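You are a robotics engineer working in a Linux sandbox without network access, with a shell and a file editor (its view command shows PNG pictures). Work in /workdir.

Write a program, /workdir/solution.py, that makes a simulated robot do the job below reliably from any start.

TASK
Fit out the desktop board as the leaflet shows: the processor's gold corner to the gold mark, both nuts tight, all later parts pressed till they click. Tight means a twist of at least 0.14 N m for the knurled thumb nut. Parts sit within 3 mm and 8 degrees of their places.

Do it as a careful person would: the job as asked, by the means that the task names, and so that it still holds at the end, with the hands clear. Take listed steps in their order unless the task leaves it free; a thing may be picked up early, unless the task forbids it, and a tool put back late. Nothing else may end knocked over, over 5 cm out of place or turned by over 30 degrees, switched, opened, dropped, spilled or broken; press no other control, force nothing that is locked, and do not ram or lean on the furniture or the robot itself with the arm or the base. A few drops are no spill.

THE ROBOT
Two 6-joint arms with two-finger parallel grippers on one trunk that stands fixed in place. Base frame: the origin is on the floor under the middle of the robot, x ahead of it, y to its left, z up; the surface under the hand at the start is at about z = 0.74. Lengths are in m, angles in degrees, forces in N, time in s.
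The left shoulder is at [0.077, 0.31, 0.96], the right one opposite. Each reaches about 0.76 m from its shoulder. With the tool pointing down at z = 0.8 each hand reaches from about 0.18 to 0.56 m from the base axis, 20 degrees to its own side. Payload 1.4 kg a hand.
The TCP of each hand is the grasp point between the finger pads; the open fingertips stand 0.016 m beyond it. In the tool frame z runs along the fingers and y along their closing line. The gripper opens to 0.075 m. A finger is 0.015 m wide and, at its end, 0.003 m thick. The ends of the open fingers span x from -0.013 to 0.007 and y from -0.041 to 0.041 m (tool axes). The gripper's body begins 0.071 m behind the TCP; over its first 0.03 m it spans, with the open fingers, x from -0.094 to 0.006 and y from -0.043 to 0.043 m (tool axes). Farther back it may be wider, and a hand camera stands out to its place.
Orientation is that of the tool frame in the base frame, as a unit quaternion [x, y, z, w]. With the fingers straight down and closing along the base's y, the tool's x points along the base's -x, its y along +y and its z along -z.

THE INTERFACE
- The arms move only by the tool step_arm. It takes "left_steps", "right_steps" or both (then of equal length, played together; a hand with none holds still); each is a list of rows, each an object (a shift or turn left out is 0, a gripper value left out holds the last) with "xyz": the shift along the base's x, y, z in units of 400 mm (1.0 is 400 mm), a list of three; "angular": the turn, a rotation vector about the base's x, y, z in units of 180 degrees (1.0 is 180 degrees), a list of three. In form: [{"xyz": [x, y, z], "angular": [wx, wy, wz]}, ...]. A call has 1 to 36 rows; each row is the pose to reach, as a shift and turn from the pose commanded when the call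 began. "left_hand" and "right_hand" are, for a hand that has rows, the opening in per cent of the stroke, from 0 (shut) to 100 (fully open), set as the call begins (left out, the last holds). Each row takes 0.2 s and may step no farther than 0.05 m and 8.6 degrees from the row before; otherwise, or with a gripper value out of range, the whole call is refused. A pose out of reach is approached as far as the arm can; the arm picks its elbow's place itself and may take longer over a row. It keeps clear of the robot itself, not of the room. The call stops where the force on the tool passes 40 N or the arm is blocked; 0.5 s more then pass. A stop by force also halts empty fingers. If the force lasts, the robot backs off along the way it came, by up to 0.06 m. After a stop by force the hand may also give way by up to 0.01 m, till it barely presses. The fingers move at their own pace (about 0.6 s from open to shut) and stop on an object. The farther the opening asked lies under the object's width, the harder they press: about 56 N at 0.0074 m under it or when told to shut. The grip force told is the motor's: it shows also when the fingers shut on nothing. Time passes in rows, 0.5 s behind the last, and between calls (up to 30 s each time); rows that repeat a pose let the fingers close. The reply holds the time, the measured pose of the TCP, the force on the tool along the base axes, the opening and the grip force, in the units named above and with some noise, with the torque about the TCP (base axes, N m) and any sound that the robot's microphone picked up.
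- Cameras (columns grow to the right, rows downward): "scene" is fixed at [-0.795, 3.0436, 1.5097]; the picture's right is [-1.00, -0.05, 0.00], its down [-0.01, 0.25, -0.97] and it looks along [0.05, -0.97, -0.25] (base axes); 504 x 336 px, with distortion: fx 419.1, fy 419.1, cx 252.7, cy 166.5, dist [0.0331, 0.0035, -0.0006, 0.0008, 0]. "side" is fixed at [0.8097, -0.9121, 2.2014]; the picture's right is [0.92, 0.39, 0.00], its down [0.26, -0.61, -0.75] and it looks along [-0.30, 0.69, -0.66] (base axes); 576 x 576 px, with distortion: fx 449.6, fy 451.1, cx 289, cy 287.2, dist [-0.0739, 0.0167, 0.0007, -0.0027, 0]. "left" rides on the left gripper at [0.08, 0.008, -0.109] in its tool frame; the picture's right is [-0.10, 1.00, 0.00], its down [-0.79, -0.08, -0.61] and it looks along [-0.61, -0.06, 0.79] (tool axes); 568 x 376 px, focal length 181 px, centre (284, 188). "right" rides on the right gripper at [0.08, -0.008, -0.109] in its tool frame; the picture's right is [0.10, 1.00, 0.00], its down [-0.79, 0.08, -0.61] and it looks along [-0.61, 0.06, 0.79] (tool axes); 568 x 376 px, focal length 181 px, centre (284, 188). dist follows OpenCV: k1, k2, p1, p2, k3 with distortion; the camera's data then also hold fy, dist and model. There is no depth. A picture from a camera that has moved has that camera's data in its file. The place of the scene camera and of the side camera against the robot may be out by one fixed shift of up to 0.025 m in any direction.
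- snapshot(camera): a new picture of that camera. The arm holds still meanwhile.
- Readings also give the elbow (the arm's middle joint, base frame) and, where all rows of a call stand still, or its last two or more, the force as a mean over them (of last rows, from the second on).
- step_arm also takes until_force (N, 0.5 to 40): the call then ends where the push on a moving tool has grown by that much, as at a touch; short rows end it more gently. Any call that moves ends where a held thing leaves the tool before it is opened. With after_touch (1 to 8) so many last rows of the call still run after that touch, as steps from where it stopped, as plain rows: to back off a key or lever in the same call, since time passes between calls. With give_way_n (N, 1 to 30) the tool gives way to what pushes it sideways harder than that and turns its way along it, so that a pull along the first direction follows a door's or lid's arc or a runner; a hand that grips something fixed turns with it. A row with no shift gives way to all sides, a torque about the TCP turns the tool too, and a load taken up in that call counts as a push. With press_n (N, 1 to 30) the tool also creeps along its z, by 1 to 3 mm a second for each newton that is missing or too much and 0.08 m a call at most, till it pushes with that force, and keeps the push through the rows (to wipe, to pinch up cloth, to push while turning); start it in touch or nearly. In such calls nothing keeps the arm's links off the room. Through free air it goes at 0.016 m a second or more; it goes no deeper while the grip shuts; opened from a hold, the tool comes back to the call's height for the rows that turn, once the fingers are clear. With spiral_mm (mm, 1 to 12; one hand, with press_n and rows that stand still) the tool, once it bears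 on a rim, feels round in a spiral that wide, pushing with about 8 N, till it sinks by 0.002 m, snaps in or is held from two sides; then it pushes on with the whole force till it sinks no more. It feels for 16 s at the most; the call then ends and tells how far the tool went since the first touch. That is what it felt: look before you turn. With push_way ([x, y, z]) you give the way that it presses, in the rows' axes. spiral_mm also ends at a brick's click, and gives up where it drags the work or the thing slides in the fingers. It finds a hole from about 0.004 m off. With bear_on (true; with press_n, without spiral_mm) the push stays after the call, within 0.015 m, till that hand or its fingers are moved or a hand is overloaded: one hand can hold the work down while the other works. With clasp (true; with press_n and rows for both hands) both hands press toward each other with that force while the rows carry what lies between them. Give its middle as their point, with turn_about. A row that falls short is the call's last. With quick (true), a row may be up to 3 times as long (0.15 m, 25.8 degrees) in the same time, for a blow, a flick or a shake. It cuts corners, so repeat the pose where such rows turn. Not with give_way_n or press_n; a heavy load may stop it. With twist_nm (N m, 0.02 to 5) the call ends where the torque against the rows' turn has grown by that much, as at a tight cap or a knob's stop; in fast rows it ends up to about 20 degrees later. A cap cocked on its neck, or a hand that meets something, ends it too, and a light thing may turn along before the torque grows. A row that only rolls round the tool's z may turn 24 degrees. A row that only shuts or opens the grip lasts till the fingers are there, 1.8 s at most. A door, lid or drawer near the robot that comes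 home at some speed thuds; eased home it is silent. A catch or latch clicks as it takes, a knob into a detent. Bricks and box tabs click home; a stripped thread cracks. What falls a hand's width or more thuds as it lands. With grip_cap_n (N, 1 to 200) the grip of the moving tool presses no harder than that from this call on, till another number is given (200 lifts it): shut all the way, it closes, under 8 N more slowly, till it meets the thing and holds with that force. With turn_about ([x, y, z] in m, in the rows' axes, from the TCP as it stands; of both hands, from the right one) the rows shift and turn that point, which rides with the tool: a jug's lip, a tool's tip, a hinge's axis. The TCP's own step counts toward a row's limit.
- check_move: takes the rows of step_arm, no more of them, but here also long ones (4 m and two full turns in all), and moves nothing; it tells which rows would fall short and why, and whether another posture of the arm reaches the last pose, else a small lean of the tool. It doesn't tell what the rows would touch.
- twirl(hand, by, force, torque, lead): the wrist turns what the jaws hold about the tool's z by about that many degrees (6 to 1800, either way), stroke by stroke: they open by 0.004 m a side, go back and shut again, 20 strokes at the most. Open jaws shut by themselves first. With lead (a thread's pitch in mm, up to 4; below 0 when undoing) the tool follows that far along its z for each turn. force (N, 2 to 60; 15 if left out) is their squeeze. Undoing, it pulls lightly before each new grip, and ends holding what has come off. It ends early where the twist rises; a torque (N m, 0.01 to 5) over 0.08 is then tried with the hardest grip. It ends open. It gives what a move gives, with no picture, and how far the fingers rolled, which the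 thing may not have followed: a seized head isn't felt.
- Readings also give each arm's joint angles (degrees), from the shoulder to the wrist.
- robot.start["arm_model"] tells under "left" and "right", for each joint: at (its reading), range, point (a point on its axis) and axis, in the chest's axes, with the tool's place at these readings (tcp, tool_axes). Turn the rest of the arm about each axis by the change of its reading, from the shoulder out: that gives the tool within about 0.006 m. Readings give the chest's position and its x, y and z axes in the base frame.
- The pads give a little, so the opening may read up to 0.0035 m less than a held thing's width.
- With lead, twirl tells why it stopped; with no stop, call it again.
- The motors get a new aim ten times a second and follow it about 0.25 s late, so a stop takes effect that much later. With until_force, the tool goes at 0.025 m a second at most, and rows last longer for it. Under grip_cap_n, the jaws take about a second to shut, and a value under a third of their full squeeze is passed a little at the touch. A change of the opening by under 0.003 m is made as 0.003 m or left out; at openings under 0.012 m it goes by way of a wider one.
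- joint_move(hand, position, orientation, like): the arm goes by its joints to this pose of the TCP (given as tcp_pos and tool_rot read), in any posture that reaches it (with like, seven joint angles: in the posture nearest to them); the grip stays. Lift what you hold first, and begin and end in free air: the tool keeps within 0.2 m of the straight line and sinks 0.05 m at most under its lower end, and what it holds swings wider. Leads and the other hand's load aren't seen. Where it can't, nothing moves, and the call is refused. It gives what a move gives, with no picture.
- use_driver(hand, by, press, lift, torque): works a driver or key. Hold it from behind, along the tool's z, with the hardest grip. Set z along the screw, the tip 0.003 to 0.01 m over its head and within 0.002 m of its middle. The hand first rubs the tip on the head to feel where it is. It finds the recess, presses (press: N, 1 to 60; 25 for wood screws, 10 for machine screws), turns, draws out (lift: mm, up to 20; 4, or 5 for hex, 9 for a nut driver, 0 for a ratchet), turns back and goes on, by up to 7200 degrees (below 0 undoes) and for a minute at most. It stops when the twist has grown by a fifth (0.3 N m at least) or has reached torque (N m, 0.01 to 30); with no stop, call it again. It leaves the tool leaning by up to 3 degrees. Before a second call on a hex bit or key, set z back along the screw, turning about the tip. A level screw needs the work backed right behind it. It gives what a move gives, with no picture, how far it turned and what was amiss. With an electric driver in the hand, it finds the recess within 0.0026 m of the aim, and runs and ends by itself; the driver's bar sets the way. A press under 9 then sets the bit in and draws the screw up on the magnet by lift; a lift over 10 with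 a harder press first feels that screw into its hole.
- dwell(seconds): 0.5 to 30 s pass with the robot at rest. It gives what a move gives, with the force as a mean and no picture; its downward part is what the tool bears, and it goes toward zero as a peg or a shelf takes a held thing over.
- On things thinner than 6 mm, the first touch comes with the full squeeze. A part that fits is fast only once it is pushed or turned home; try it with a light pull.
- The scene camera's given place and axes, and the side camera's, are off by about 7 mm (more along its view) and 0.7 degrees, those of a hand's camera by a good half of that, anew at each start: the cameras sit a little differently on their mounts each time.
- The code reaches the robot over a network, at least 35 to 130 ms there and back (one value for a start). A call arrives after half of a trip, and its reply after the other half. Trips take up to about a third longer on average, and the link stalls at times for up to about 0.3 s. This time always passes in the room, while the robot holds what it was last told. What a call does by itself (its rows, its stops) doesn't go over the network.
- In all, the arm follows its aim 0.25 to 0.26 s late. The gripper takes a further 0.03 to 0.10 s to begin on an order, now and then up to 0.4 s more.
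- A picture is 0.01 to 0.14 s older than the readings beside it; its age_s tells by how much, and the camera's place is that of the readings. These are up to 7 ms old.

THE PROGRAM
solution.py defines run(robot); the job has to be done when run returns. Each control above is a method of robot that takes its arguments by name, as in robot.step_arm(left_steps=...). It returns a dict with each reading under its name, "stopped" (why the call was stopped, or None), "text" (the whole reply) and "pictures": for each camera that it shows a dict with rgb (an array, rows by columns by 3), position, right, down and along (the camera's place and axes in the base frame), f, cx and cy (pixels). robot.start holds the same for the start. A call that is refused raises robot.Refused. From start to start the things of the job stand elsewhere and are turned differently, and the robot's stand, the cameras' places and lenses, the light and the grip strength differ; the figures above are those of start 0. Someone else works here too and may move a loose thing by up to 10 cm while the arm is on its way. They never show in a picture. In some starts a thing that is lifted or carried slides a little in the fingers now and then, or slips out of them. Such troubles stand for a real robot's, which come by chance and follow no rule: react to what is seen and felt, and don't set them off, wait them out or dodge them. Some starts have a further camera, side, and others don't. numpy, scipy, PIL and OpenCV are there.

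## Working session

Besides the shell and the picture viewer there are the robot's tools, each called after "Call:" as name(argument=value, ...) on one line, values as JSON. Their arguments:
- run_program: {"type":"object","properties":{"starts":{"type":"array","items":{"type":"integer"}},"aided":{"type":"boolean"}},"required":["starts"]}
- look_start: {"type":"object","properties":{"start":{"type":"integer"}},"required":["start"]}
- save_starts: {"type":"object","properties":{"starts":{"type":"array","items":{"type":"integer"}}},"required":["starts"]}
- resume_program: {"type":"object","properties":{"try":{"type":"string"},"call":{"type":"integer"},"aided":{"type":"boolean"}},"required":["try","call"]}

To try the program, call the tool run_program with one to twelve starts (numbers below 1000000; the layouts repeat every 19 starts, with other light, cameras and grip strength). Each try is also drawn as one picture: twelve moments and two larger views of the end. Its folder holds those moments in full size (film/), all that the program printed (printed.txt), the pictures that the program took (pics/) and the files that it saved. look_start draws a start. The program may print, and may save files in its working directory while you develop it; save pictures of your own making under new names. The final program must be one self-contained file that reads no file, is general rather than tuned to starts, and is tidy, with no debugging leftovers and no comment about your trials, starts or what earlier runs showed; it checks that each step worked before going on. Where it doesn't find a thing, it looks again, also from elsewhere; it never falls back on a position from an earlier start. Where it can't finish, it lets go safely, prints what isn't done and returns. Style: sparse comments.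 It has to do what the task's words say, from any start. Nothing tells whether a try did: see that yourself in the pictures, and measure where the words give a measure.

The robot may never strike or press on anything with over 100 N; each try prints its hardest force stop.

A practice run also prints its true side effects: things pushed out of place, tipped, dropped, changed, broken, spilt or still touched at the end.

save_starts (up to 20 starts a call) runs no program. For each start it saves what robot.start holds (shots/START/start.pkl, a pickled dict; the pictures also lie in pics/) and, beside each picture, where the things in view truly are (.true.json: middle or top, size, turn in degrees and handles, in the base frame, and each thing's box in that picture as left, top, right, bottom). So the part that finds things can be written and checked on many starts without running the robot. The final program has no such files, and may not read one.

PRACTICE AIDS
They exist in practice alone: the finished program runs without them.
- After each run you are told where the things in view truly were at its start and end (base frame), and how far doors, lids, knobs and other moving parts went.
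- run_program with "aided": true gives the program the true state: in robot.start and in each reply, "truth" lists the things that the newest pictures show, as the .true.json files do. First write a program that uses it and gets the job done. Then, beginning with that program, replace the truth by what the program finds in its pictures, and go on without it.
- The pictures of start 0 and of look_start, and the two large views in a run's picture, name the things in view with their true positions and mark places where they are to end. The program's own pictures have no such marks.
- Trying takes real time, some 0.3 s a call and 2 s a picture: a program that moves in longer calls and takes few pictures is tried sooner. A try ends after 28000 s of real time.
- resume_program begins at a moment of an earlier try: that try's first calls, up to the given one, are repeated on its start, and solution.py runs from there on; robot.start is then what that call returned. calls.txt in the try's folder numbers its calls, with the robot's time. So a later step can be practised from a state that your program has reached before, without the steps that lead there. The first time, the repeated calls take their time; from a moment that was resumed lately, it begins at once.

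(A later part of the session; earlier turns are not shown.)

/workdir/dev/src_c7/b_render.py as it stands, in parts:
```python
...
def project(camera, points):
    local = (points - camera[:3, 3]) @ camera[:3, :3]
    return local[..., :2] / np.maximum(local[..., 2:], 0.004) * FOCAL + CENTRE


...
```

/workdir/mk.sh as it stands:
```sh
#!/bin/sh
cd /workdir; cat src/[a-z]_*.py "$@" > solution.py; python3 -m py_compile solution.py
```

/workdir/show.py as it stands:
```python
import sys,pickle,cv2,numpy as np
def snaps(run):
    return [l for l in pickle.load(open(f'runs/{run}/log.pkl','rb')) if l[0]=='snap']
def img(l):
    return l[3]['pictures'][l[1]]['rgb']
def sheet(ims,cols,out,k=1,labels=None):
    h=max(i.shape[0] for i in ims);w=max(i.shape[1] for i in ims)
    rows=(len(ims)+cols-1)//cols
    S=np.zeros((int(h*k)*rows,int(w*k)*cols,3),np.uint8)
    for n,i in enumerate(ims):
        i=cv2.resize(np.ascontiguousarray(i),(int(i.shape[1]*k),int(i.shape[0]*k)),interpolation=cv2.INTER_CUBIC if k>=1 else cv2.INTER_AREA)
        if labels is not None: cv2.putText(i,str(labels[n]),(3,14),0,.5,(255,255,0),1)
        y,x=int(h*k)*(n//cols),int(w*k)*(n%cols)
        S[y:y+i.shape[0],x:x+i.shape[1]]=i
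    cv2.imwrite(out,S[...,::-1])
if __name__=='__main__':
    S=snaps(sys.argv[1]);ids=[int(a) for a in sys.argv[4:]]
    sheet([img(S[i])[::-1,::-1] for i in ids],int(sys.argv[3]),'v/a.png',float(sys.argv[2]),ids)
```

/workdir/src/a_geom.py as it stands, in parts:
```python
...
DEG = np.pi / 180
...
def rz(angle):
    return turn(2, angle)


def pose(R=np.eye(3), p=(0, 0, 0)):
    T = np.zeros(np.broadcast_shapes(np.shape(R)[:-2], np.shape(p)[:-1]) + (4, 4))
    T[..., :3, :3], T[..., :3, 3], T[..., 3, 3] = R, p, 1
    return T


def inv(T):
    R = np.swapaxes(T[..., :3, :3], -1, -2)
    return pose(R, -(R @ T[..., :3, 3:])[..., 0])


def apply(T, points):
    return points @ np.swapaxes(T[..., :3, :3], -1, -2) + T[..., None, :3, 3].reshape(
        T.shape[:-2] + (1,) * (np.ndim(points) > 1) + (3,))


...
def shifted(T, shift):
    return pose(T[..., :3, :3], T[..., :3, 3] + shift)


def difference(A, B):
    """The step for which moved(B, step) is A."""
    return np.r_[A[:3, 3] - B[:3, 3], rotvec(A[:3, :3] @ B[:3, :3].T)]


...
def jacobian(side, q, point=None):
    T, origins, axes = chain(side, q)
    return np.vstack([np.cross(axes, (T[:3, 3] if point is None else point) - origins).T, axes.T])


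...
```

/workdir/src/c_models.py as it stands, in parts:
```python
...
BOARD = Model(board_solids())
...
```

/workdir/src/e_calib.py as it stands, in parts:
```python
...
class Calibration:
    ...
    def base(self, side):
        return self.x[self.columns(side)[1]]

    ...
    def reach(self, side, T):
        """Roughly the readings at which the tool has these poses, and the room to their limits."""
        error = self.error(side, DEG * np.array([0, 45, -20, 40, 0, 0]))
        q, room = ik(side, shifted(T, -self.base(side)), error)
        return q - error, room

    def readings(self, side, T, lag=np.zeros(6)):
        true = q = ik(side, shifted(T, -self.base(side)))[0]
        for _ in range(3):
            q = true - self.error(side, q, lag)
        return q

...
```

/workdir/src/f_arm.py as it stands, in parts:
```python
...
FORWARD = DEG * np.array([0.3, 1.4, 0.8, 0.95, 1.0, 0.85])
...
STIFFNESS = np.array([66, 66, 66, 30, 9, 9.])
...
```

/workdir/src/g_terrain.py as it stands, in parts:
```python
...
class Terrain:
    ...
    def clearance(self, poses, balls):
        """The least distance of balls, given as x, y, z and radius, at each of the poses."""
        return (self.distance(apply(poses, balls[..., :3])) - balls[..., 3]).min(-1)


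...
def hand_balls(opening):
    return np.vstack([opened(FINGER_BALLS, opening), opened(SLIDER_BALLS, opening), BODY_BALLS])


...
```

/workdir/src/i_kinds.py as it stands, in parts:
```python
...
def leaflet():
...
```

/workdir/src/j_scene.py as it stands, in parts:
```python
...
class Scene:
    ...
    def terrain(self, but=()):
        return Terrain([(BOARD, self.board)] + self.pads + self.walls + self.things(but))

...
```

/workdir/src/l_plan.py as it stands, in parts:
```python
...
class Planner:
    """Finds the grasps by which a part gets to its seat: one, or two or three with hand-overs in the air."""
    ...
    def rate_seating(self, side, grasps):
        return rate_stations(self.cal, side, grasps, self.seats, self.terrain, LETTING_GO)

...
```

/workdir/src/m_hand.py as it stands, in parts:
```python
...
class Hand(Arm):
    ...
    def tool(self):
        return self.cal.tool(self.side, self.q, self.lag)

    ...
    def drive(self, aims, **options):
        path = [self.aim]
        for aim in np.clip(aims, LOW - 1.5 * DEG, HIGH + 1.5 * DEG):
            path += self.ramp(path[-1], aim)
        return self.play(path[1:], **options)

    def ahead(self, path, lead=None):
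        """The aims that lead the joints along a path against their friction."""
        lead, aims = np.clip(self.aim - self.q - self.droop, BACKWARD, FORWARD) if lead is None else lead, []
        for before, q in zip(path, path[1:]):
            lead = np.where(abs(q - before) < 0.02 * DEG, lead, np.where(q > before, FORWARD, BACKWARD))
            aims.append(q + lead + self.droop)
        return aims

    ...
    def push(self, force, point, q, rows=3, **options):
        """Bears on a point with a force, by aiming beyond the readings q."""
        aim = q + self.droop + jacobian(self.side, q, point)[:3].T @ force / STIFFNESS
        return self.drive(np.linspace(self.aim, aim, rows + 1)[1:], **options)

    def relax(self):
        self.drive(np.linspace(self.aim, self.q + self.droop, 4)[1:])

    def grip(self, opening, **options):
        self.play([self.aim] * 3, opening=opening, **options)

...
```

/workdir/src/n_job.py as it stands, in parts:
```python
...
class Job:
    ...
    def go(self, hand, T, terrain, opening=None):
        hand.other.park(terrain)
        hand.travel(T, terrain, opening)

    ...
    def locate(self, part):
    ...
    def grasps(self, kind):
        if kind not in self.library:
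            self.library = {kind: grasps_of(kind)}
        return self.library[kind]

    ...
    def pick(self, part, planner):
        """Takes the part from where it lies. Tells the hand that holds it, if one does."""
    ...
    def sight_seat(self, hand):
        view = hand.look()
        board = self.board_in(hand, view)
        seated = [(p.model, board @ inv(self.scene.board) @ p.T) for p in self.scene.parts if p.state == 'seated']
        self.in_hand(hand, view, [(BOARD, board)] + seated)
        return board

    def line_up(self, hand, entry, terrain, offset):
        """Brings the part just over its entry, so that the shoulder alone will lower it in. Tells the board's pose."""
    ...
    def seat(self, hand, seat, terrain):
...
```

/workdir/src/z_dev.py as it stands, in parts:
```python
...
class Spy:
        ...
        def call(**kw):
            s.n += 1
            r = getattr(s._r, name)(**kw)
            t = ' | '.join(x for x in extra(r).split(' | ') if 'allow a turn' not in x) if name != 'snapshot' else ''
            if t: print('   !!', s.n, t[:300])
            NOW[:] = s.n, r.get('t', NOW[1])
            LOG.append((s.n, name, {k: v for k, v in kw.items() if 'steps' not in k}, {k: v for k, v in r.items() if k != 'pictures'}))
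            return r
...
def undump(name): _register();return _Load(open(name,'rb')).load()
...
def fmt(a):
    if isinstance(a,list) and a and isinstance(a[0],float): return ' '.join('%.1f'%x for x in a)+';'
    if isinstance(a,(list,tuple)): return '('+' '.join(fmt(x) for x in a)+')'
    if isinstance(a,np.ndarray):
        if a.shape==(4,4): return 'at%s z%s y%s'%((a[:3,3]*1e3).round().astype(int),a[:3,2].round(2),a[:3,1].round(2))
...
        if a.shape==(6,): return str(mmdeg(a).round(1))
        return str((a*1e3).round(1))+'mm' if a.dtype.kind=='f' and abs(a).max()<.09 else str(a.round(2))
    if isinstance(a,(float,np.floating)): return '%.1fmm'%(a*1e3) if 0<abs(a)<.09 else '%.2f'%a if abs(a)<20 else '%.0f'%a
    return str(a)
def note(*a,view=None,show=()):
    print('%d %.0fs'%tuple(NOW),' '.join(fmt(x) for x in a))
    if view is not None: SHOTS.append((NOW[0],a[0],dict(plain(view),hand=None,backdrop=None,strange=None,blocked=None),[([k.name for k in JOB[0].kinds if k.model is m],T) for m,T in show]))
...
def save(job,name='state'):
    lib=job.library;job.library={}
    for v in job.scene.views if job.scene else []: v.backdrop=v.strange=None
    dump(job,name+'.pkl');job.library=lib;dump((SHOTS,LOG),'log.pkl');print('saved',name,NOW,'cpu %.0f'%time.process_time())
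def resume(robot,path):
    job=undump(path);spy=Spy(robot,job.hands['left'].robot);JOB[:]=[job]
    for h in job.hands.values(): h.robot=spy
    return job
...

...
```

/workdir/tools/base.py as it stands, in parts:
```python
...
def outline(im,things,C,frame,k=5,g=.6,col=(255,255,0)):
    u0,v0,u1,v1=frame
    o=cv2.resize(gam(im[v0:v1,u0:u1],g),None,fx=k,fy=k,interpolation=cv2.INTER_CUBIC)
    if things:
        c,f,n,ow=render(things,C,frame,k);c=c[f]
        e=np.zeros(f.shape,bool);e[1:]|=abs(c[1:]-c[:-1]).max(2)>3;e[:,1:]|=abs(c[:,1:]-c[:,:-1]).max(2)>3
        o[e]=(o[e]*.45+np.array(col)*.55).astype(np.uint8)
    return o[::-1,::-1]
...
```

```bash
cd /workdir; ls runs/020_start8; grep -E "run |arrive" runs/020_start8/printed.txt | sed 's/\[1000.*\]//' | head -20; tail -2 runs/020_start8/calls.txt
python3 - <<'E'
s=open('src/z_dev.py').read()
s=s.replace("        if a.shape==(6,): return","        if a.shape==(6,) and a.dtype.kind=='i': return ''.join('+' if x>0 else '-' for x in a)\n        if a.shape==(6,): return")
s+='''
def shot(view,name): cv2.imwrite(name+'.png',view.pixels[::-1,::-1,::-1])
'''
open('src/z_dev.py','w').write(s)
E
cat > tools/shots.py <<'E'
# usage: shots.py RUN cols zoom call[:label]...   draws noted views with their fitted models
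import sys
exec(open('/workdir/tools/base.py').read());exec(open('/workdir/src/z_dev.py').read())
run=glob.glob('runs/%s*'%sys.argv[1])[0];SH,LG=undump(run+'/log.pkl');K={k.name:k for s in leaflet() for k in s}
cols,k=int(sys.argv[2]),float(sys.argv[3]);ims=[];lab=[]
for a in sys.argv[4:]:
    raw=a.endswith('r');full=a.endswith('f');n=int(a.rstrip('rf'))
    for c,name,v,show in SH:
        if c==n:
            th=[(K[m[0]].model if m else BOARD,T) for m,T in show]
            if full or not th: fr=(0,0,568,376);z=1
            else:
                px=project(v['camera'],apply(th[0][1],th[0][0].middle));h=int(210/k);u,w=int(np.clip(px[0],h,568-h)),int(np.clip(px[1],h,376-h));fr=(u-h,w-h,u+h,w+h);z=int(k)
            ims.append(outline(v['pixels'],[] if raw else th[:1],v['camera'],fr,z));lab.append('%d %s'%(c,name));break
sheet(ims,cols,'v/a.png',1,lab)
E
python3 - <<'E'
exec(open('/workdir/tools/base.py').read());exec(open('/workdir/src/z_dev.py').read())
job=undump('runs/020_start8/after_cooler.pkl')
for p in job.scene.parts: print(p.kind.name,p.state,None if p.T is None else (p.middle*1e3).round(),None if p.T is None else p.T[:3,2].round(2),getattr(p,'found',''))
E
```

```text
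after_cooler.pkl
after_socket_frame.pkl
calls.txt
film
film.png
log.pkl
pics
printed.txt
solution.py
state.pkl
96 149s run 0.1 -0.6 -0.2 -0.3 0.3 0.3;  0.0 0.0 0.0 0.0 0.0 0.0;
96 149s arrive [5.8 0.7 2.4]mm
98 152s run 0.1 -0.2 -0.3 -0.1 -0.1 0.3;  0.0 -0.5 -0.2 -0.2 0.2 0.2;
98 152s arrive [3.7 0.9 1.4]mm
100 156s run -0.1 -0.0 0.2 0.1 -0.0 -0.0;  0.1 -0.6 -0.3 -0.3 0.2 0.3;
100 156s arrive [-1.6 -0.2 -0. ]mm
105 166s run -0.1 -0.4 -0.2 -0.0 -0.3 -0.1; [-1000.   1000.   1000.    -57.3    57.3    57.3] 0.0 0.0 0.0 0.0 0.0 0.0;
106 168s run -0.0 -0.1 0.4 -0.1 0.1 -0.0; [-1000.   1000.   1000.    -57.3    57.3    57.3] -0.1 -0.3 -0.2 -0.0 -0.2 -0.1;
108 170s run -0.1 0.2 0.1 -0.1 0.1 0.0; [-1000.   1000.   1000.    -57.3    57.3    57.3] -0.1 -0.4 -0.0 -0.1 -0.2 -0.1;
122 197s run 0.2 -0.1 -0.1 0.1 0.1 0.0;  0.0 0.0 0.0 0.0 0.0 0.0;
122 197s arrive [-2.2 -0.4  1.3]mm
124 202s run -0.0 0.1 -0.2 -0.0 -0.0 -0.4;  0.2 -0.1 -0.1 0.1 0.1 0.0;
124 202s arrive [ 0.1 -0.4 -0.3]mm
129 214s run 0.0 -0.2 -0.8 0.4 0.1 -0.1;  0.0 0.0 0.0 0.0 0.0 0.0;
130 217s run 0.2 -0.2 0.2 0.1 -0.4 0.2;  0.0 -0.2 -0.6 0.3 0.1 -0.1;
131 219s run 0.1 -0.2 0.6 -0.3 -0.2 0.1;  0.1 -0.2 -0.6 0.4 -0.1 0.0;
133 222s run 0.1 0.6 -1.1 0.8 -0.3 0.1;  0.1 -0.3 -0.4 0.3 -0.1 0.1;
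140 228.6 s step_arm
141 230.6 s step_arm
processor seated [465. -40. 761.] [-0. -0.  1.] 
socket frame seated [465. -40. 759.] [-0. -0.  1.] 
cooler seated [465. -40. 782.] [-0. -0.  1.] (np.float64(0.004297725451809303), np.float64(0.8932482368947154))
thumb nut loose [ 686. -195.  752.] [0. 0. 1.] (np.float64(0.0003175846092501019), np.float64(0.5606653974205149))
thumb nut loose [ 690. -239.  752.] [0. 0. 1.] (np.float64(0.0002857505697629418), np.float64(0.505863022374732))
fan loose [ 625. -279.  748.] [0. 0. 1.] (np.float64(0.002204259355022546), np.float64(0.7133367318928263))
square heat sink loose [559. 361. 752.] [0. 0. 1.] (np.float64(0.0010028338711394757), np.float64(0.7050588371767765))
long heat sink loose [326.  61. 747.] [-0. -1.  0.] (np.float64(0.0008762229073415825), np.float64(0.8108191541341795))
long heat sink loose [ 572. -429.  747.] [ 0.63 -0.77  0.  ] (np.float64(0.0007966790604278066), np.float64(0.6940851610692025))
clock cell home [541. 181. 754.] [-0.  0.  1.] 
stick drive home [ 409. -261.  756.] [-0. -0.  1.] 
drive heat sink home [ 424. -370.  760.] [-0. -0.  1.] 
memory stick home [389. 294. 762.] [-0.  0.  1.] 
memory stick home [389. 340. 762.] [-0.  0.  1.] 
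security module loose [730. 315. 744.] [-0.63 -0.77  0.  ] (np.float64(0.00017614912138555274), np.float64(0.4015015250580989))
buzzer loose [309. -24. 746.] [0.56 0.83 0.  ] (np.float64(0.00012344333372949376), np.float64(0.44122441520080646))
start button loose [ 352. -173.  746.] [-0.56 -0.83  0.  ] (np.float64(0.00040330946555397175), np.float64(0.8644331191342122))
wireless module loose [419. 395. 745.] [ 0.29 -0.96  0.  ] (np.float64(0.0003272208146806727), np.float64(0.7958329306180011))
network card loose [397. 147. 748.] [ 0.88 -0.47  0.  ] (np.float64(0.0021099956129127465), np.float64(0.6689291918841319))
video card home [601. 260. 783.] [-0.  0.  1.] 
```

```bash
cd /workdir; cat > x8.py <<'E'
def stroke(job,hand,T0,centre,a,b,force=0,**o):
    phis=np.linspace(a,b,2+int(abs(b-a)/(6*DEG)))
    path=[job.cal.readings(hand.side,pose(rz(p),centre)@shifted(T0,-centre)) for p in phis]
    aims=np.array(hand.ahead([hand.q]+path[1:]))+np.array([jacobian(hand.side,q,centre)[2]*-force/STIFFNESS for q in path[1:]])
    return hand.drive(aims,**o)
def run(robot):
    job=resume(robot,'/workdir/runs/020_start8/after_cooler.pkl')
    try:
        part=[p for p in job.scene.parts if p.kind.name=='thumb nut'][0];kind=part.kind;seat=kind.seats[1];scene=job.scene
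        job.locate(part)
        planner=Planner(job.cal,job.grasps(kind),scene.board@seat@kind.twins,scene.terrain([part]))
        hand=job.pick(part,planner)
        cost,twin=planner.rate_seating(hand.side,hand.grasp);seat=(seat@kind.twins)[twin[0]];terrain=planner.terrain
        entry=shifted(seat,kind.entry*Z)
        job.go(hand,shifted(scene.board@entry,0.025*Z)@inv(hand.grasp.G[0]),terrain)
        board=job.line_up(hand,entry,terrain,np.zeros(3))
        save(job,'lined')
        point=apply(board,seat[:3,3]);swing=jacobian(hand.side,hand.q,point)[2,1]
        where=lambda: apply(hand.tool,hand.grasp.G[0,:3,3])-point
        drop=(where()[2]-kind.entry+0.001)/-swing;start=hand.q+hand.droop;lowered=hand.q+drop*np.eye(6)[1]
        hand.drive(np.linspace(start,start+drop*np.eye(6)[1],4)[1:]+FORWARD*np.eye(6)[1]);note('lowered',where())
        for f in (5,8):
            hand.push(-f*Z,point,lowered);note('push',f,where(),hand.force)
        hand.relax();note('relaxed',where(),hand.force)
        board=job.sight_seat(hand);note('seen',difference(hand.tool@hand.grasp.G[0],board@seat))
        save(job,'on')
        T0=hand.tool;centre=apply(hand.tool,hand.grasp.G[0,:3,3])
        phis=np.arange(-90,91,10)*DEG;Ts=pose(rz(phis),centre)@shifted(T0,-centre)
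        print((job.cal.reach(hand.side,Ts)[1]/DEG).round(),(terrain.clearance(Ts,hand_balls(0.028))*1e3).round())
        for k in range(3):
            r=stroke(job,hand,T0,centre,-k*15*DEG,-(k+1)*15*DEG,5);note('turn',where(),hand.force,np.array(r[hand.side+'_ft_torque']))
        hand.relax();board=job.sight_seat(hand);note('seen',difference(hand.tool@hand.grasp.G[0],board@seat))
    finally: save(job)
E
./mk.sh x8.py
```

```text
(no output)
```

Call:
resume_program(try="020_start8", call=141)

```text
start 8: the program ran to its end; ended at 277 s after 27 calls; force stops 0; side effects: desktop nut0 is still touched; picture: runs/021_start8/film.png
truly, at the start (base frame, m): desktop processor middle [0.324, -0.253, 0.756], turned -84.0 degrees; socket frame middle [0.344, -0.379, 0.757], turned -84.0 degrees; finned cooler middle [0.536, -0.275, 0.757], turned -92.0 degrees; knurled thumb nut middle [0.686, -0.194, 0.752], turned 50.0 degrees; knurled thumb nut middle [0.69, -0.238, 0.752], turned -10.0 degrees; cooler fan middle [0.623, -0.277, 0.747], turned 28.0 degrees; red memory stick middle [0.388, 0.341, 0.763], turned -90.0 degrees; red memory stick middle [0.388, 0.295, 0.763], turned -90.0 degrees; stick drive middle [0.405, -0.261, 0.755], turned -84.0 degrees; drive heat sink middle [0.42, -0.37, 0.758], turned -84.0 degrees; long heat sink middle [0.566, -0.425, 0.747], turned 40.0 degrees; long heat sink middle [0.326, 0.063, 0.747], turned -1.0 degrees; square heat sink middle [0.556, 0.361, 0.752], turned 0.0 degrees; twin fan video card middle [0.601, 0.261, 0.781], turned -90.0 degrees; fast network card middle [0.401, 0.151, 0.748], turned 60.0 degrees; wireless module middle [0.421, 0.391, 0.744], turned -159.0 degrees
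truly, at the end (base frame, m): desktop processor middle [0.464, -0.04, 0.76], turned -90.0 degrees; socket frame middle [0.464, -0.04, 0.758], turned -90.0 degrees; finned cooler middle [0.463, -0.04, 0.781], turned 90.0 degrees; knurled thumb nut middle [0.464, -0.098, 0.788], turned 140.0 degrees; knurled thumb nut middle [0.69, -0.238, 0.752], turned -10.0 degrees; cooler fan middle [0.623, -0.277, 0.747], turned 28.0 degrees; red memory stick middle [0.388, 0.341, 0.763], turned -90.0 degrees; red memory stick middle [0.388, 0.295, 0.763], turned -90.0 degrees; stick drive middle [0.405, -0.261, 0.755], turned -84.0 degrees; drive heat sink middle [0.42, -0.37, 0.758], turned -84.0 degrees; long heat sink middle [0.566, -0.425, 0.747], turned 40.0 degrees; long heat sink middle [0.326, 0.063, 0.747], turned -1.0 degrees; square heat sink middle [0.556, 0.361, 0.752], turned 0.0 degrees; clock cell middle [0.542, 0.179, 0.755], turned -90.0 degrees; twin fan video card middle [0.601, 0.261, 0.781], turned -90.0 degrees; fast network card middle [0.401, 0.151, 0.748], turned 60.0 degrees
144 234s examine thumb nut ((0.74 93 0.54) (0.92 118 0.53) (0.39 63 0.41) (0.28 54 0.36))
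144 234s pick thumb nut right 0.76 at[ 677 -192  757] z[ 0.64 -0.08 -0.76] y[0.13 0.99 0.  ] 19.5mm 35.5mm 25.2mm False
147 242s again 0.97 108 [ 3.  -2.3  2.  -0.3  0.2  0.3]
148 245s run -0.0 0.8 -0.9 -1.3 -0.6 -0.2; -++-++ 0.0 0.0 0.0 0.0 0.0 0.0;
148 245s arrive [ 7.4 -0.4 -3.4]mm
150 250s run 0.0 -0.4 1.0 0.5 -0.1 -0.1; -++-++ -0.0 0.6 -0.7 -1.0 -0.4 -0.2;
150 250s arrive [-5.6  2.   1.3]mm
152 254s run -0.0 -0.2 0.3 -0.2 0.0 -0.2; -++-++ -0.0 0.4 -0.3 -0.8 -0.5 -0.2;
152 254s arrive [0.4 0.4 0.2]mm
153 256s shut 18.4mm [19.5]mm 51
156 264s board 0.48 208 [-0.3  2.5  0.7  0.5 -0.3  1.4]
156 264s in hand ((0.71 111)) [-1.1 -0.  -0.   0.  -0.1  0.1]
156 264s line up [-10.6  -4.5]mm 25.7mm
157 266s run -0.0 -0.0 -0.3 0.2 0.4 0.4; -++-+- 0.0 0.0 0.0 0.0 0.0 0.0;
158 266s board 0.72 312 [-0.6 -0.6 -0.2 -0.1 -1.   0.9]
158 266s in hand ((0.70 115)) [-0.8 -0.1 -0.3  0.1 -0.4  0. ]
158 266s line up [0.  0.2]mm 2.9mm
saved lined [158, 266.2] cpu 4
159 268s lowered [ 0.   1.2 14.3]mm
160 269s push 5 [-1.   0.1 10. ]mm [-0.9  0.3  2.8]
161 270s push 8 [-1.   0.3  4.2]mm [1.6 0.8 5.3]
162 272s relaxed [-0.9  2.   5.4]mm [4.6 1.1 0.4]
163 272s board 0.70 302 [-1.1  1.   0.5  0.  -1.1  1.2]
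163 272s in hand ((0.82 108)) [-1.2  0.2  0.3  0.1  0.8  0.1]
163 272s seen [-1.5  1.3  4.6 -1.1  0.2 -0.4]
saved on [163, 271.5] cpu 4
[ 54.  55.  57.  60.  56.  52.  48.  36.  22.  10.  -2. -12. -21. -30. -38. -45. -52. -58. -59.] [ 6.  6.  6.  8.  7.  7.  7.  8.  8.  7.  6.  6.  6.  6.  6.  4.  1. -0. -0.]
164 273s turn [-0.4  1.5  3.7]mm [5.1 0.4 3.4] [ 0.01 -0.19  0.05]
165 274s turn [-0.8  2.2  3.6]mm [5.6 0.3 3.1] [ 0.04 -0.15  0.1 ]
166 276s turn [-0.5  2.7  4.2]mm [6.  0.1 2. ] [ 0.   -0.04  0.09]
168 277s board 0.71 307 [ 0.4  0.1 -0.3 -0.3 -0.8  0.2]
168 277s in hand ((0.70 89)) [-1.   0.  -0.1  0.2  0.9 -0.1]
168 277s seen [ -0.2   0.9   4.6  -0.   -0.1 -44.2]
saved state [168, 276.9] cpu 4
```

```bash
cd /workdir; python3 - <<'E'
s=open('x8.py').read()
s=s[:s.index('def run(')]+'''def run(robot):
    job=resume(robot,'/workdir/runs/021_start8/state.pkl')
    try:
        hand=job.hands['right'];part=hand.part;kind=part.kind;scene=job.scene;seat=kind.seats[1]
        point=apply(scene.board,seat[:3,3]);where=lambda: apply(hand.tool,hand.grasp.G[0,:3,3])-point
        centre=apply(hand.tool,hand.grasp.G[0,:3,3]);T0=pose(rz(45*DEG),centre)@shifted(hand.tool,-centre)
        for k in range(14):
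            r=stroke(job,hand,T0,centre,-45*DEG if k==0 else 0,-90*DEG,3,twist_nm=0.15);note('turn',k,where(),hand.force,np.array(r[hand.side+'_ft_torque']),hand.opening)
            if k%4==1 or r['stopped']: board=job.sight_seat(hand);note('seen',difference(hand.tool@hand.grasp.G[0],board@seat))
            if r['stopped']: break
            T0=shifted(T0,Z*(where()[2]+point[2]-centre[2])*0.5);centre=centre+Z*(where()[2]+point[2]-centre[2])*0.5
            hand.relax();hand.grip(0.029)
            stroke(job,hand,T0,centre,-90*DEG,0);w=where()
            hand.grip(0);note('back',w,where())
    finally: save(job)
'''
open('x8.py','w').write(s)
E
./mk.sh x8.py
```

```text
(no output)
```

Call:
resume_program(try="021_start8", call=168)

```text
start 8: the program ran to its end; ended at 464 s after 74 calls; force stops 0; side effects: desktop nut0 is still touched; picture: runs/022_start8/film.png
truly, at the start (base frame, m): desktop processor middle [0.324, -0.253, 0.756], turned -84.0 degrees; socket frame middle [0.344, -0.379, 0.757], turned -84.0 degrees; finned cooler middle [0.536, -0.275, 0.757], turned -92.0 degrees; knurled thumb nut middle [0.686, -0.194, 0.752], turned 50.0 degrees; knurled thumb nut middle [0.69, -0.238, 0.752], turned -10.0 degrees; cooler fan middle [0.623, -0.277, 0.747], turned 28.0 degrees; red memory stick middle [0.388, 0.341, 0.763], turned -90.0 degrees; red memory stick middle [0.388, 0.295, 0.763], turned -90.0 degrees; stick drive middle [0.405, -0.261, 0.755], turned -84.0 degrees; drive heat sink middle [0.42, -0.37, 0.758], turned -84.0 degrees; long heat sink middle [0.566, -0.425, 0.747], turned 40.0 degrees; long heat sink middle [0.326, 0.063, 0.747], turned -1.0 degrees; square heat sink middle [0.556, 0.361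, 0.752], turned 0.0 degrees; twin fan video card middle [0.601, 0.261, 0.781], turned -90.0 degrees; fast network card middle [0.401, 0.151, 0.748], turned 60.0 degrees; wireless module middle [0.421, 0.391, 0.744], turned -159.0 degrees
truly, at the end (base frame, m): desktop processor middle [0.464, -0.04, 0.76], turned -90.0 degrees; socket frame middle [0.464, -0.04, 0.758], turned -90.0 degrees; finned cooler middle [0.463, -0.04, 0.781], turned 90.0 degrees; knurled thumb nut middle [0.464, -0.098, 0.786], turned 9.0 degrees; knurled thumb nut middle [0.69, -0.238, 0.752], turned -10.0 degrees; cooler fan middle [0.623, -0.277, 0.747], turned 28.0 degrees; red memory stick middle [0.388, 0.341, 0.763], turned -90.0 degrees; red memory stick middle [0.388, 0.295, 0.763], turned -90.0 degrees; stick drive middle [0.405, -0.261, 0.755], turned -84.0 degrees; drive heat sink middle [0.42, -0.37, 0.758], turned -84.0 degrees; long heat sink middle [0.566, -0.425, 0.747], turned 40.0 degrees; long heat sink middle [0.326, 0.063, 0.747], turned -1.0 degrees; square heat sink middle [0.556, 0.361, 0.752], turned 0.0 degrees; clock cell middle [0.542, 0.179, 0.755], turned -90.0 degrees; twin fan video card middle [0.601, 0.261, 0.781], turned -90.0 degrees; fast network card middle [0.401, 0.151, 0.748], turned 60.0 degrees
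169 280s turn 0 [0.3 1.8 5.4]mm [5.1 1.9 0.4] [-0.12  0.05  0.12] 17.9mm
173 288s back [1.3 5.4 4.9]mm [-2.8  3.2  5.5]mm
174 294s turn 1 [3.5 3.5 6.7]mm [5.5 1.7 0.5] [ 0.02 -0.02  0.09] 17.7mm
175 294s board 0.78 341 [-1.7  1.8  1.  -0.2 -0.5  1.1]
175 294s in hand ((0.74 81)) [ 1.7 -0.2 -0.2  0.   0.2 -0.2]
175 294s seen [  2.4   1.3   4.2   1.1  -0.8 -58.3]
179 302s back [2.9 3.4 3.7]mm [-1.7  1.3  4.8]mm
180 307s turn 2 [1.7 2.1 6.1]mm [4.5 1.3 1. ] [0.03 0.05 0.11] 17.7mm
184 315s back [2.4 4.  4. ]mm [-2.   1.8  4.6]mm
185 320s turn 3 [2.  2.3 6. ]mm [ 6.1  1.2 -0.6] [-0.02 -0.2   0.11] 17.7mm
189 328s back [2.5 3.9 4.1]mm [-1.8  1.7  4.8]mm
190 333s turn 4 [1.7 2.4 5.9]mm [4.9 1.1 0.7] [-0.06  0.02  0.12] 17.7mm
194 341s back [1.9 4.  4.5]mm [-1.7  2.   5.1]mm
195 347s turn 5 [1.7 2.  6.4]mm [4.  0.1 0.8] [ 0.12 -0.18  0.12] 17.7mm
196 347s board 0.78 339 [-1.7  1.6  1.1 -0.2 -0.5  1.1]
196 347s in hand ((0.79 107)) [ 2.8 -0.1  1.1  0.1 -1.3 -0.2]
196 347s seen [  2.1   1.3   3.7   2.5  -1.5 -58.6]
200 355s back [2.7 4.2 3.1]mm [-2.   2.   3.4]mm
201 360s turn 6 [2.3 2.7 4.7]mm [5.6 1.5 0.6] [-0.1   0.07  0.11] 17.7mm
205 368s back [1.9 4.7 1.1]mm [-2.2  2.   1.7]mm
206 375s turn 7 [2.7 2.7 3.3]mm [ 6.1  1.7 -0.6] [-0.12  0.06  0.13] 17.7mm
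210 383s back [2.3 4.5 1.1]mm [-1.9  2.1  2.1]mm
211 388s turn 8 [2.3 2.7 3.2]mm [5.6 1.3 0.8] [-40.  30.  80.]mm 17.7mm
215 396s back [2.6 3.7 1.1]mm [-1.7  1.5  1.8]mm
216 402s turn 9 [1.5 2.2 3.2]mm [5.5 0.7 0.6] [ 0.01 -0.06  0.09] 17.7mm
217 402s board 0.78 338 [-1.9  1.7  1.  -0.1 -0.4  1.1]
217 402s in hand ((0.79 87)) [ 2.8 -0.4  0.3 -0.  -0.8 -0.1]
217 402s seen [  1.8   0.8   3.    2.1  -1.  -58.2]
221 409s back [3.3 3.9 1.6]mm [-1.6  1.4  2.5]mm
222 415s turn 10 [1.7 1.9 3.6]mm [ 3.9  0.3 -0.2] [ 0.08 -0.23  0.12] 17.7mm
226 423s back [3.1 3.8 0.7]mm [-1.3  1.2  1.4]mm
227 428s turn 11 [1.8 2.1 2.7]mm [ 4.8  1.1 -0.7] [ 0.07 -0.28  0.12] 17.7mm
231 436s back [2.4 3.1 2. ]mm [-1.6  1.7  1.9]mm
232 442s turn 12 [1.8 1.6 3. ]mm [ 5.5  1.3 -0.4] [-0.08  0.01  0.09] 17.7mm
236 450s back [2.2 3.3 0.9]mm [-1.5  1.2  1.3]mm
237 456s turn 13 [1.7 1.9 2.8]mm [5.  0.8 0.5] [-0.01 -0.08  0.1 ] 17.7mm
238 456s board 0.75 328 [-1.7  1.6  1.1 -0.2 -0.5  0.9]
238 456s in hand ((0.70 81)) [ 2.1 -0.2  0.8  0.  -1.1 -0.1]
238 456s seen [  2.9   1.6   2.    2.6  -1.4 -58.5]
242 464s back [1.2 3.7 2. ]mm [-2.   2.2  1.1]mm
saved state [242, 464.0] cpu 3
```

```bash
cd /workdir; grep -vE "board|in hand" runs/022_start8/printed.txt | cut -c1-220 | head -22
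```

```text
169 280s turn 0 [0.3 1.8 5.4]mm [5.1 1.9 0.4] [-0.12  0.05  0.12] 17.9mm
173 288s back [1.3 5.4 4.9]mm [-2.8  3.2  5.5]mm
174 294s turn 1 [3.5 3.5 6.7]mm [5.5 1.7 0.5] [ 0.02 -0.02  0.09] 17.7mm
175 294s seen [  2.4   1.3   4.2   1.1  -0.8 -58.3]
179 302s back [2.9 3.4 3.7]mm [-1.7  1.3  4.8]mm
180 307s turn 2 [1.7 2.1 6.1]mm [4.5 1.3 1. ] [0.03 0.05 0.11] 17.7mm
184 315s back [2.4 4.  4. ]mm [-2.   1.8  4.6]mm
185 320s turn 3 [2.  2.3 6. ]mm [ 6.1  1.2 -0.6] [-0.02 -0.2   0.11] 17.7mm
189 328s back [2.5 3.9 4.1]mm [-1.8  1.7  4.8]mm
190 333s turn 4 [1.7 2.4 5.9]mm [4.9 1.1 0.7] [-0.06  0.02  0.12] 17.7mm
194 341s back [1.9 4.  4.5]mm [-1.7  2.   5.1]mm
195 347s turn 5 [1.7 2.  6.4]mm [4.  0.1 0.8] [ 0.12 -0.18  0.12] 17.7mm
196 347s seen [  2.1   1.3   3.7   2.5  -1.5 -58.6]
200 355s back [2.7 4.2 3.1]mm [-2.   2.   3.4]mm
201 360s turn 6 [2.3 2.7 4.7]mm [5.6 1.5 0.6] [-0.1   0.07  0.11] 17.7mm
205 368s back [1.9 4.7 1.1]mm [-2.2  2.   1.7]mm
206 375s turn 7 [2.7 2.7 3.3]mm [ 6.1  1.7 -0.6] [-0.12  0.06  0.13] 17.7mm
210 383s back [2.3 4.5 1.1]mm [-1.9  2.1  2.1]mm
211 388s turn 8 [2.3 2.7 3.2]mm [5.6 1.3 0.8] [-40.  30.  80.]mm 17.7mm
215 396s back [2.6 3.7 1.1]mm [-1.7  1.5  1.8]mm
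216 402s turn 9 [1.5 2.2 3.2]mm [5.5 0.7 0.6] [ 0.01 -0.06  0.09] 17.7mm
217 402s seen [  1.8   0.8   3.    2.1  -1.  -58.2]
```

```bash
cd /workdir
python3 - <<'E'
s=open('x8.py').read()
s=s[:s.index('def run(')]+'''def run(robot):
    job=resume(robot,'/workdir/runs/022_start8/state.pkl')
    try:
        hand=job.hands['right'];part=hand.part;kind=part.kind;scene=job.scene;seat=kind.seats[1]
        point=apply(scene.board,seat[:3,3]);where=lambda: apply(hand.tool,hand.grasp.G[0,:3,3])-point
        centre=apply(hand.tool,hand.grasp.G[0,:3,3])+(0.002,0,0);T0=shifted(hand.tool,(0.002,0,0));stops=0
        for k in range(16):
            q0=hand.tool
            r=stroke(job,hand,T0,centre,0,-100*DEG,3,twist_nm=0.15+0.1*stops);note('turn',k,difference(hand.tool,q0)[5]/DEG,where(),np.array(r[hand.side+'_ft_torque']).round(2).tolist(),r[hand.side+'_ft_torque'][2]*1000.)
            a=difference(hand.tool,q0)[5]
            if r['stopped']:
                stops+=1;print(r['stopped'])
                board=job.sight_seat(hand);note('seen',difference(hand.tool@hand.grasp.G[0],board@seat))
                if stops==3: break
            hand.relax();hand.grip(0.029)
            stroke(job,hand,T0,centre,a,0)
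            hand.grip(0)
    finally: save(job)
'''
open('x8.py','w').write(s)
E
./mk.sh x8.py
```

```text
(no output)
```

Call:
resume_program(try="022_start8", call=242)

```text
start 8: the program ran to its end; ended at 663 s after 74 calls; force stops 0; side effects: desktop nut0 is still touched; picture: runs/023_start8/film.png
truly, at the start (base frame, m): desktop processor middle [0.324, -0.253, 0.756], turned -84.0 degrees; socket frame middle [0.344, -0.379, 0.757], turned -84.0 degrees; finned cooler middle [0.536, -0.275, 0.757], turned -92.0 degrees; knurled thumb nut middle [0.686, -0.194, 0.752], turned 50.0 degrees; knurled thumb nut middle [0.69, -0.238, 0.752], turned -10.0 degrees; cooler fan middle [0.623, -0.277, 0.747], turned 28.0 degrees; red memory stick middle [0.388, 0.341, 0.763], turned -90.0 degrees; red memory stick middle [0.388, 0.295, 0.763], turned -90.0 degrees; stick drive middle [0.405, -0.261, 0.755], turned -84.0 degrees; drive heat sink middle [0.42, -0.37, 0.758], turned -84.0 degrees; long heat sink middle [0.566, -0.425, 0.747], turned 40.0 degrees; long heat sink middle [0.326, 0.063, 0.747], turned -1.0 degrees; square heat sink middle [0.556, 0.361, 0.752], turned 0.0 degrees; twin fan video card middle [0.601, 0.261, 0.781], turned -90.0 degrees; fast network card middle [0.401, 0.151, 0.748], turned 60.0 degrees; wireless module middle [0.421, 0.391, 0.744], turned -159.0 degrees
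truly, at the end (base frame, m): desktop processor middle [0.464, -0.04, 0.76], turned -90.0 degrees; socket frame middle [0.464, -0.04, 0.758], turned -90.0 degrees; finned cooler middle [0.464, -0.041, 0.781], turned 90.0 degrees; knurled thumb nut middle [0.464, -0.098, 0.783], turned -38.0 degrees; knurled thumb nut middle [0.69, -0.238, 0.752], turned -10.0 degrees; cooler fan middle [0.623, -0.277, 0.747], turned 28.0 degrees; red memory stick middle [0.388, 0.341, 0.763], turned -90.0 degrees; red memory stick middle [0.388, 0.295, 0.763], turned -90.0 degrees; stick drive middle [0.405, -0.261, 0.755], turned -84.0 degrees; drive heat sink middle [0.42, -0.37, 0.758], turned -84.0 degrees; long heat sink middle [0.566, -0.425, 0.747], turned 40.0 degrees; long heat sink middle [0.326, 0.063, 0.747], turned -1.0 degrees; square heat sink middle [0.556, 0.361, 0.752], turned 0.0 degrees; clock cell middle [0.542, 0.179, 0.755], turned -90.0 degrees; twin fan video card middle [0.601, 0.261, 0.781], turned -90.0 degrees; fast network card middle [0.401, 0.151, 0.748], turned 60.0 degrees
243 470s turn 0 -99 [1.1 2.3 1. ]mm 0.1 -0.2 0.1; 100
248 485s turn 1 -99 [3.9 3.4 2.3]mm 0.2 -0.3 0.1; 90
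253 499s turn 2 -100 [4.8 3.3 2.9]mm -0.1 -0.1 0.1; 110
258 514s turn 3 -100 [5.2 3.8 2.1]mm 0.0 -0.1 0.1; 120
263 530s turn 4 -100 [4.6 3.7 2.1]mm 0.2 -0.2 0.1; 100
268 544s turn 5 -100 [5.3 3.5 2.7]mm -0.0 -0.2 0.1; 80
273 559s turn 6 -99 [5.4 4.1 3.1]mm 0.1 -0.1 0.1; 110
278 573s turn 7 -99 [5.9 4.  2.8]mm -0.1 -0.0 0.2; 160
283 588s turn 8 -99 [4.  3.5 2.3]mm 0.0 0.1 0.1; 100
288 604s turn 9 -99 [4.  3.4 2.9]mm 0.0 0.0 0.1; 100
293 619s turn 10 -100 [3.6 3.  2.9]mm 0.0 -0.0 0.1; 120
298 634s turn 11 -100 [5.3 3.6 2.6]mm 0.0 -0.2 0.2; 250
   !! 303 stopped in row 6 (right hand): the torque grew by the amount asked; the commanded pose is now the measured one
303 645s turn 12 -20 [-1.   6.2  3.3]mm 0.0 0.1 -0.2; -170
stopped in row 6 (right hand): the torque grew by the amount asked; the commanded pose is now the measured one
304 645s board 0.64 278 [ 0.   0.  -0.2 -0.3 -1.1  0.5]
304 645s in hand ((0.52 39) (0.44 46)) [ 1.8  0.1  1.1 -0.  -3.4  0. ]
304 645s seen [-1.8  6.8  4.1  4.6  0.5 11.1]
   !! 309 stopped in row 10 (right hand): the torque grew by the amount asked; the commanded pose is now the measured one
309 655s turn 13 -39 [1.1 3.6 2.1]mm 0.3 -0.3 -0.3; -350
stopped in row 10 (right hand): the torque grew by the amount asked; the commanded pose is now the measured one
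310 655s board 0.58 254 [ 1.7 -1.4 -0.1 -0.2 -0.5 -0.5]
310 655s in hand ((0.54 49) (0.47 43)) [ 0.7  0.2 -0.2  0.1  2.3 -0. ]
310 655s seen [ 0.   4.5  4.  -1.3 -0.6 -5.5]
   !! 315 stopped in row 4 (right hand): the torque grew by the amount asked; the commanded pose is now the measured one
315 663s turn 14 -9.40 [-2.9  3.7  4.9]mm 0.1 0.1 -0.0; -10.00
stopped in row 4 (right hand): the torque grew by the amount asked; the commanded pose is now the measured one
316 663s board 0.70 306 [-1.   0.1  0.2 -0.1 -0.9  0.8]
316 663s in hand ((0.41 50) (0.41 44)) [ 1.5  0.2  0.9  0.2 -2.1  0. ]
316 663s seen [-2.6  4.3  4.   3.   0.7 25.6]
saved state [316, 663.3] cpu 3
```

```bash
cd /workdir; python3 - <<'E'
s=open('x8.py').read()
s=s[:s.index('def run(')]+'''def nut_true(hand):
    r=hand.robot.snapshot(camera=hand.side)
    t=[t for t in r['truth'] if 'nut' in t['name'] and t['centre'][0]<.6]
    return (t[0].get('turn_deg',t[0].get('yaw_deg',t[0])),round(t[0]['centre'][2]*1e3,1)) if t else None
def run(robot):
    job=resume(robot,'/workdir/runs/022_start8/state.pkl')
    try:
        hand=job.hands['right'];part=hand.part;kind=part.kind;scene=job.scene;seat=kind.seats[1]
        point=apply(scene.board,seat[:3,3]);where=lambda: apply(hand.tool,hand.grasp.G[0,:3,3])-point
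        centre=apply(hand.tool,hand.grasp.G[0,:3,3])+(0.001,-.001,0);T0=shifted(hand.tool,(0.001,-.001,0));stops=0
        for k in range(14):
            q0=hand.tool;n0=nut_true(hand)
            if k<10: stroke(job,hand,T0,centre,0,-100*DEG,3);print(k,n0,nut_true(hand))
            else:
              for j in range(5):
                r=stroke(job,hand,T0,centre,-20*j*DEG,-20*(j+1)*DEG,3);print(k,round(difference(hand.tool,q0)[5]/DEG),nut_true(hand),r[hand.side+'_ft_torque'],hand.force)
            hand.relax();hand.grip(0.031)
            stroke(job,hand,T0,centre,-100*DEG,0)
            hand.grip(0)
    finally: save(job)
'''
open('x8.py','w').write(s)
E
./mk.sh x8.py; python3 -c "
import json,glob
print(json.load(open(glob.glob('shots/8/pics/*right*.true.json')[0]))['things'][0])"
```

```text
{'name': 'desktop processor', 'centre': [0.324, -0.253, 0.756], 'size': [0.04, 0.04, 0.007], 'yaw': -84.0, 'tilt': 0, 'foot_top_z': [0.753, 0.76], 'box': [185, 92, 215, 118]}
```

```bash
cd /workdir; sed -i "s/t\[0\].get('turn_deg',t\[0\].get('yaw_deg',t\[0\]))/t[0]['yaw']/" x8.py; ./mk.sh x8.py
```

```text
(no output)
```

Call:
resume_program(try="022_start8", call=242, aided=true)

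```text
start 8: the program ran to its end; ended at 658 s after 130 calls; force stops 0; side effects: desktop nut0 is still touched; picture: runs/024_start8/film.png
truly, at the start (base frame, m): desktop processor middle [0.324, -0.253, 0.756], turned -84.0 degrees; socket frame middle [0.344, -0.379, 0.757], turned -84.0 degrees; finned cooler middle [0.536, -0.275, 0.757], turned -92.0 degrees; knurled thumb nut middle [0.686, -0.194, 0.752], turned 50.0 degrees; knurled thumb nut middle [0.69, -0.238, 0.752], turned -10.0 degrees; cooler fan middle [0.623, -0.277, 0.747], turned 28.0 degrees; red memory stick middle [0.388, 0.341, 0.763], turned -90.0 degrees; red memory stick middle [0.388, 0.295, 0.763], turned -90.0 degrees; stick drive middle [0.405, -0.261, 0.755], turned -84.0 degrees; drive heat sink middle [0.42, -0.37, 0.758], turned -84.0 degrees; long heat sink middle [0.566, -0.425, 0.747], turned 40.0 degrees; long heat sink middle [0.326, 0.063, 0.747], turned -1.0 degrees; square heat sink middle [0.556, 0.361, 0.752], turned 0.0 degrees; twin fan video card middle [0.601, 0.261, 0.781], turned -90.0 degrees; fast network card middle [0.401, 0.151, 0.748], turned 60.0 degrees; wireless module middle [0.421, 0.391, 0.744], turned -159.0 degrees
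truly, at the end (base frame, m): desktop processor middle [0.464, -0.04, 0.76], turned -90.0 degrees; socket frame middle [0.464, -0.04, 0.758], turned -90.0 degrees; finned cooler middle [0.464, -0.041, 0.781], turned 90.0 degrees; knurled thumb nut middle [0.464, -0.098, 0.783], turned -97.0 degrees; knurled thumb nut middle [0.69, -0.238, 0.752], turned -10.0 degrees; cooler fan middle [0.623, -0.277, 0.747], turned 28.0 degrees; red memory stick middle [0.388, 0.341, 0.763], turned -90.0 degrees; red memory stick middle [0.388, 0.295, 0.763], turned -90.0 degrees; stick drive middle [0.405, -0.261, 0.755], turned -84.0 degrees; drive heat sink middle [0.42, -0.37, 0.758], turned -84.0 degrees; long heat sink middle [0.566, -0.425, 0.747], turned 40.0 degrees; long heat sink middle [0.326, 0.063, 0.747], turned -1.0 degrees; square heat sink middle [0.556, 0.361, 0.752], turned 0.0 degrees; clock cell middle [0.542, 0.179, 0.755], turned -90.0 degrees; twin fan video card middle [0.601, 0.261, 0.781], turned -90.0 degrees; fast network card middle [0.401, 0.151, 0.748], turned 60.0 degrees
0 (9.0, 786.0) (-90.0, 785.0)
1 (-90.0, 785.0) (178.0, 785.0)
2 (178.0, 785.0) (87.0, 785.0)
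3 (87.0, 785.0) (-3.0, 785.0)
4 (-3.0, 785.0) (-93.0, 785.0)
5 (-93.0, 785.0) (178.0, 784.0)
6 (179.0, 784.0) (88.0, 784.0)
7 (88.0, 784.0) (-2.0, 784.0)
8 (-2.0, 784.0) (-92.0, 784.0)
9 (-92.0, 784.0) (177.0, 784.0)
10 -19 (167.0, 784.0) [-0.02, -0.08, 0.05] [6.6 2.  1.1]
10 -39 (148.0, 784.0) [0.02, -0.08, 0.08] [5.5 1.2 0.9]
10 -59 (128.0, 783.0) [0.16, -0.15, 0.13] [5.8 0.3 0.4]
10 -79 (108.0, 783.0) [0.06, -0.2, 0.11] [ 5.   1.1 -0.3]
10 -100 (88.0, 783.0) [-0.1, -0.17, 0.15] [-5.4 -3.6  7. ]
11 -19 (77.0, 783.0) [0.04, -0.1, 0.07] [6.4 0.5 2. ]
11 -39 (58.0, 783.0) [0.08, -0.04, 0.07] [ 6.6 -0.1  0.5]
11 -59 (38.0, 783.0) [0.15, -0.19, 0.1] [ 5.2  0.4 -0.6]
11 -79 (18.0, 783.0) [0.1, -0.2, 0.1] [ 5.8  1.2 -1.2]
11 -99 (-1.0, 783.0) [-0.01, 0.14, 0.24] [-4.  -4.3  5.9]
12 -18 (-12.0, 783.0) [-0.05, -0.04, 0.26] [7.6 0.3 1.1]
12 -38 (-30.0, 783.0) [0.02, 0.04, 0.36] [ 6.1  0.4 -0.1]
12 -58 (-49.0, 783.0) [0.04, 0.19, 0.52] [ 6.8 -0.5  0.9]
12 -78 (-67.0, 783.0) [0.03, 0.14, 0.64] [ 7.1  0.1 -0.5]
12 -98 (-79.0, 783.0) [-0.01, 0.02, 0.63] [-4.4 -5.8  6.5]
13 -18 (-84.0, 783.0) [-0.03, 0.21, 0.54] [ 7.4 -0.4  2. ]
13 -38 (-86.0, 783.0) [0.03, -0.12, 0.21] [ 6.4 -1.4  1.1]
13 -57 (-91.0, 783.0) [-0.05, 0.32, 0.82] [7.8 0.1 0. ]
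13 -78 (-97.0, 783.0) [0.18, 0.15, 0.58] [ 5.7 -1.3  1.8]
13 -99 (-98.0, 783.0) [-0.06, 0.12, 0.04] [-5.3 -4.3  6.2]
saved state [372, 658.3] cpu 3
```

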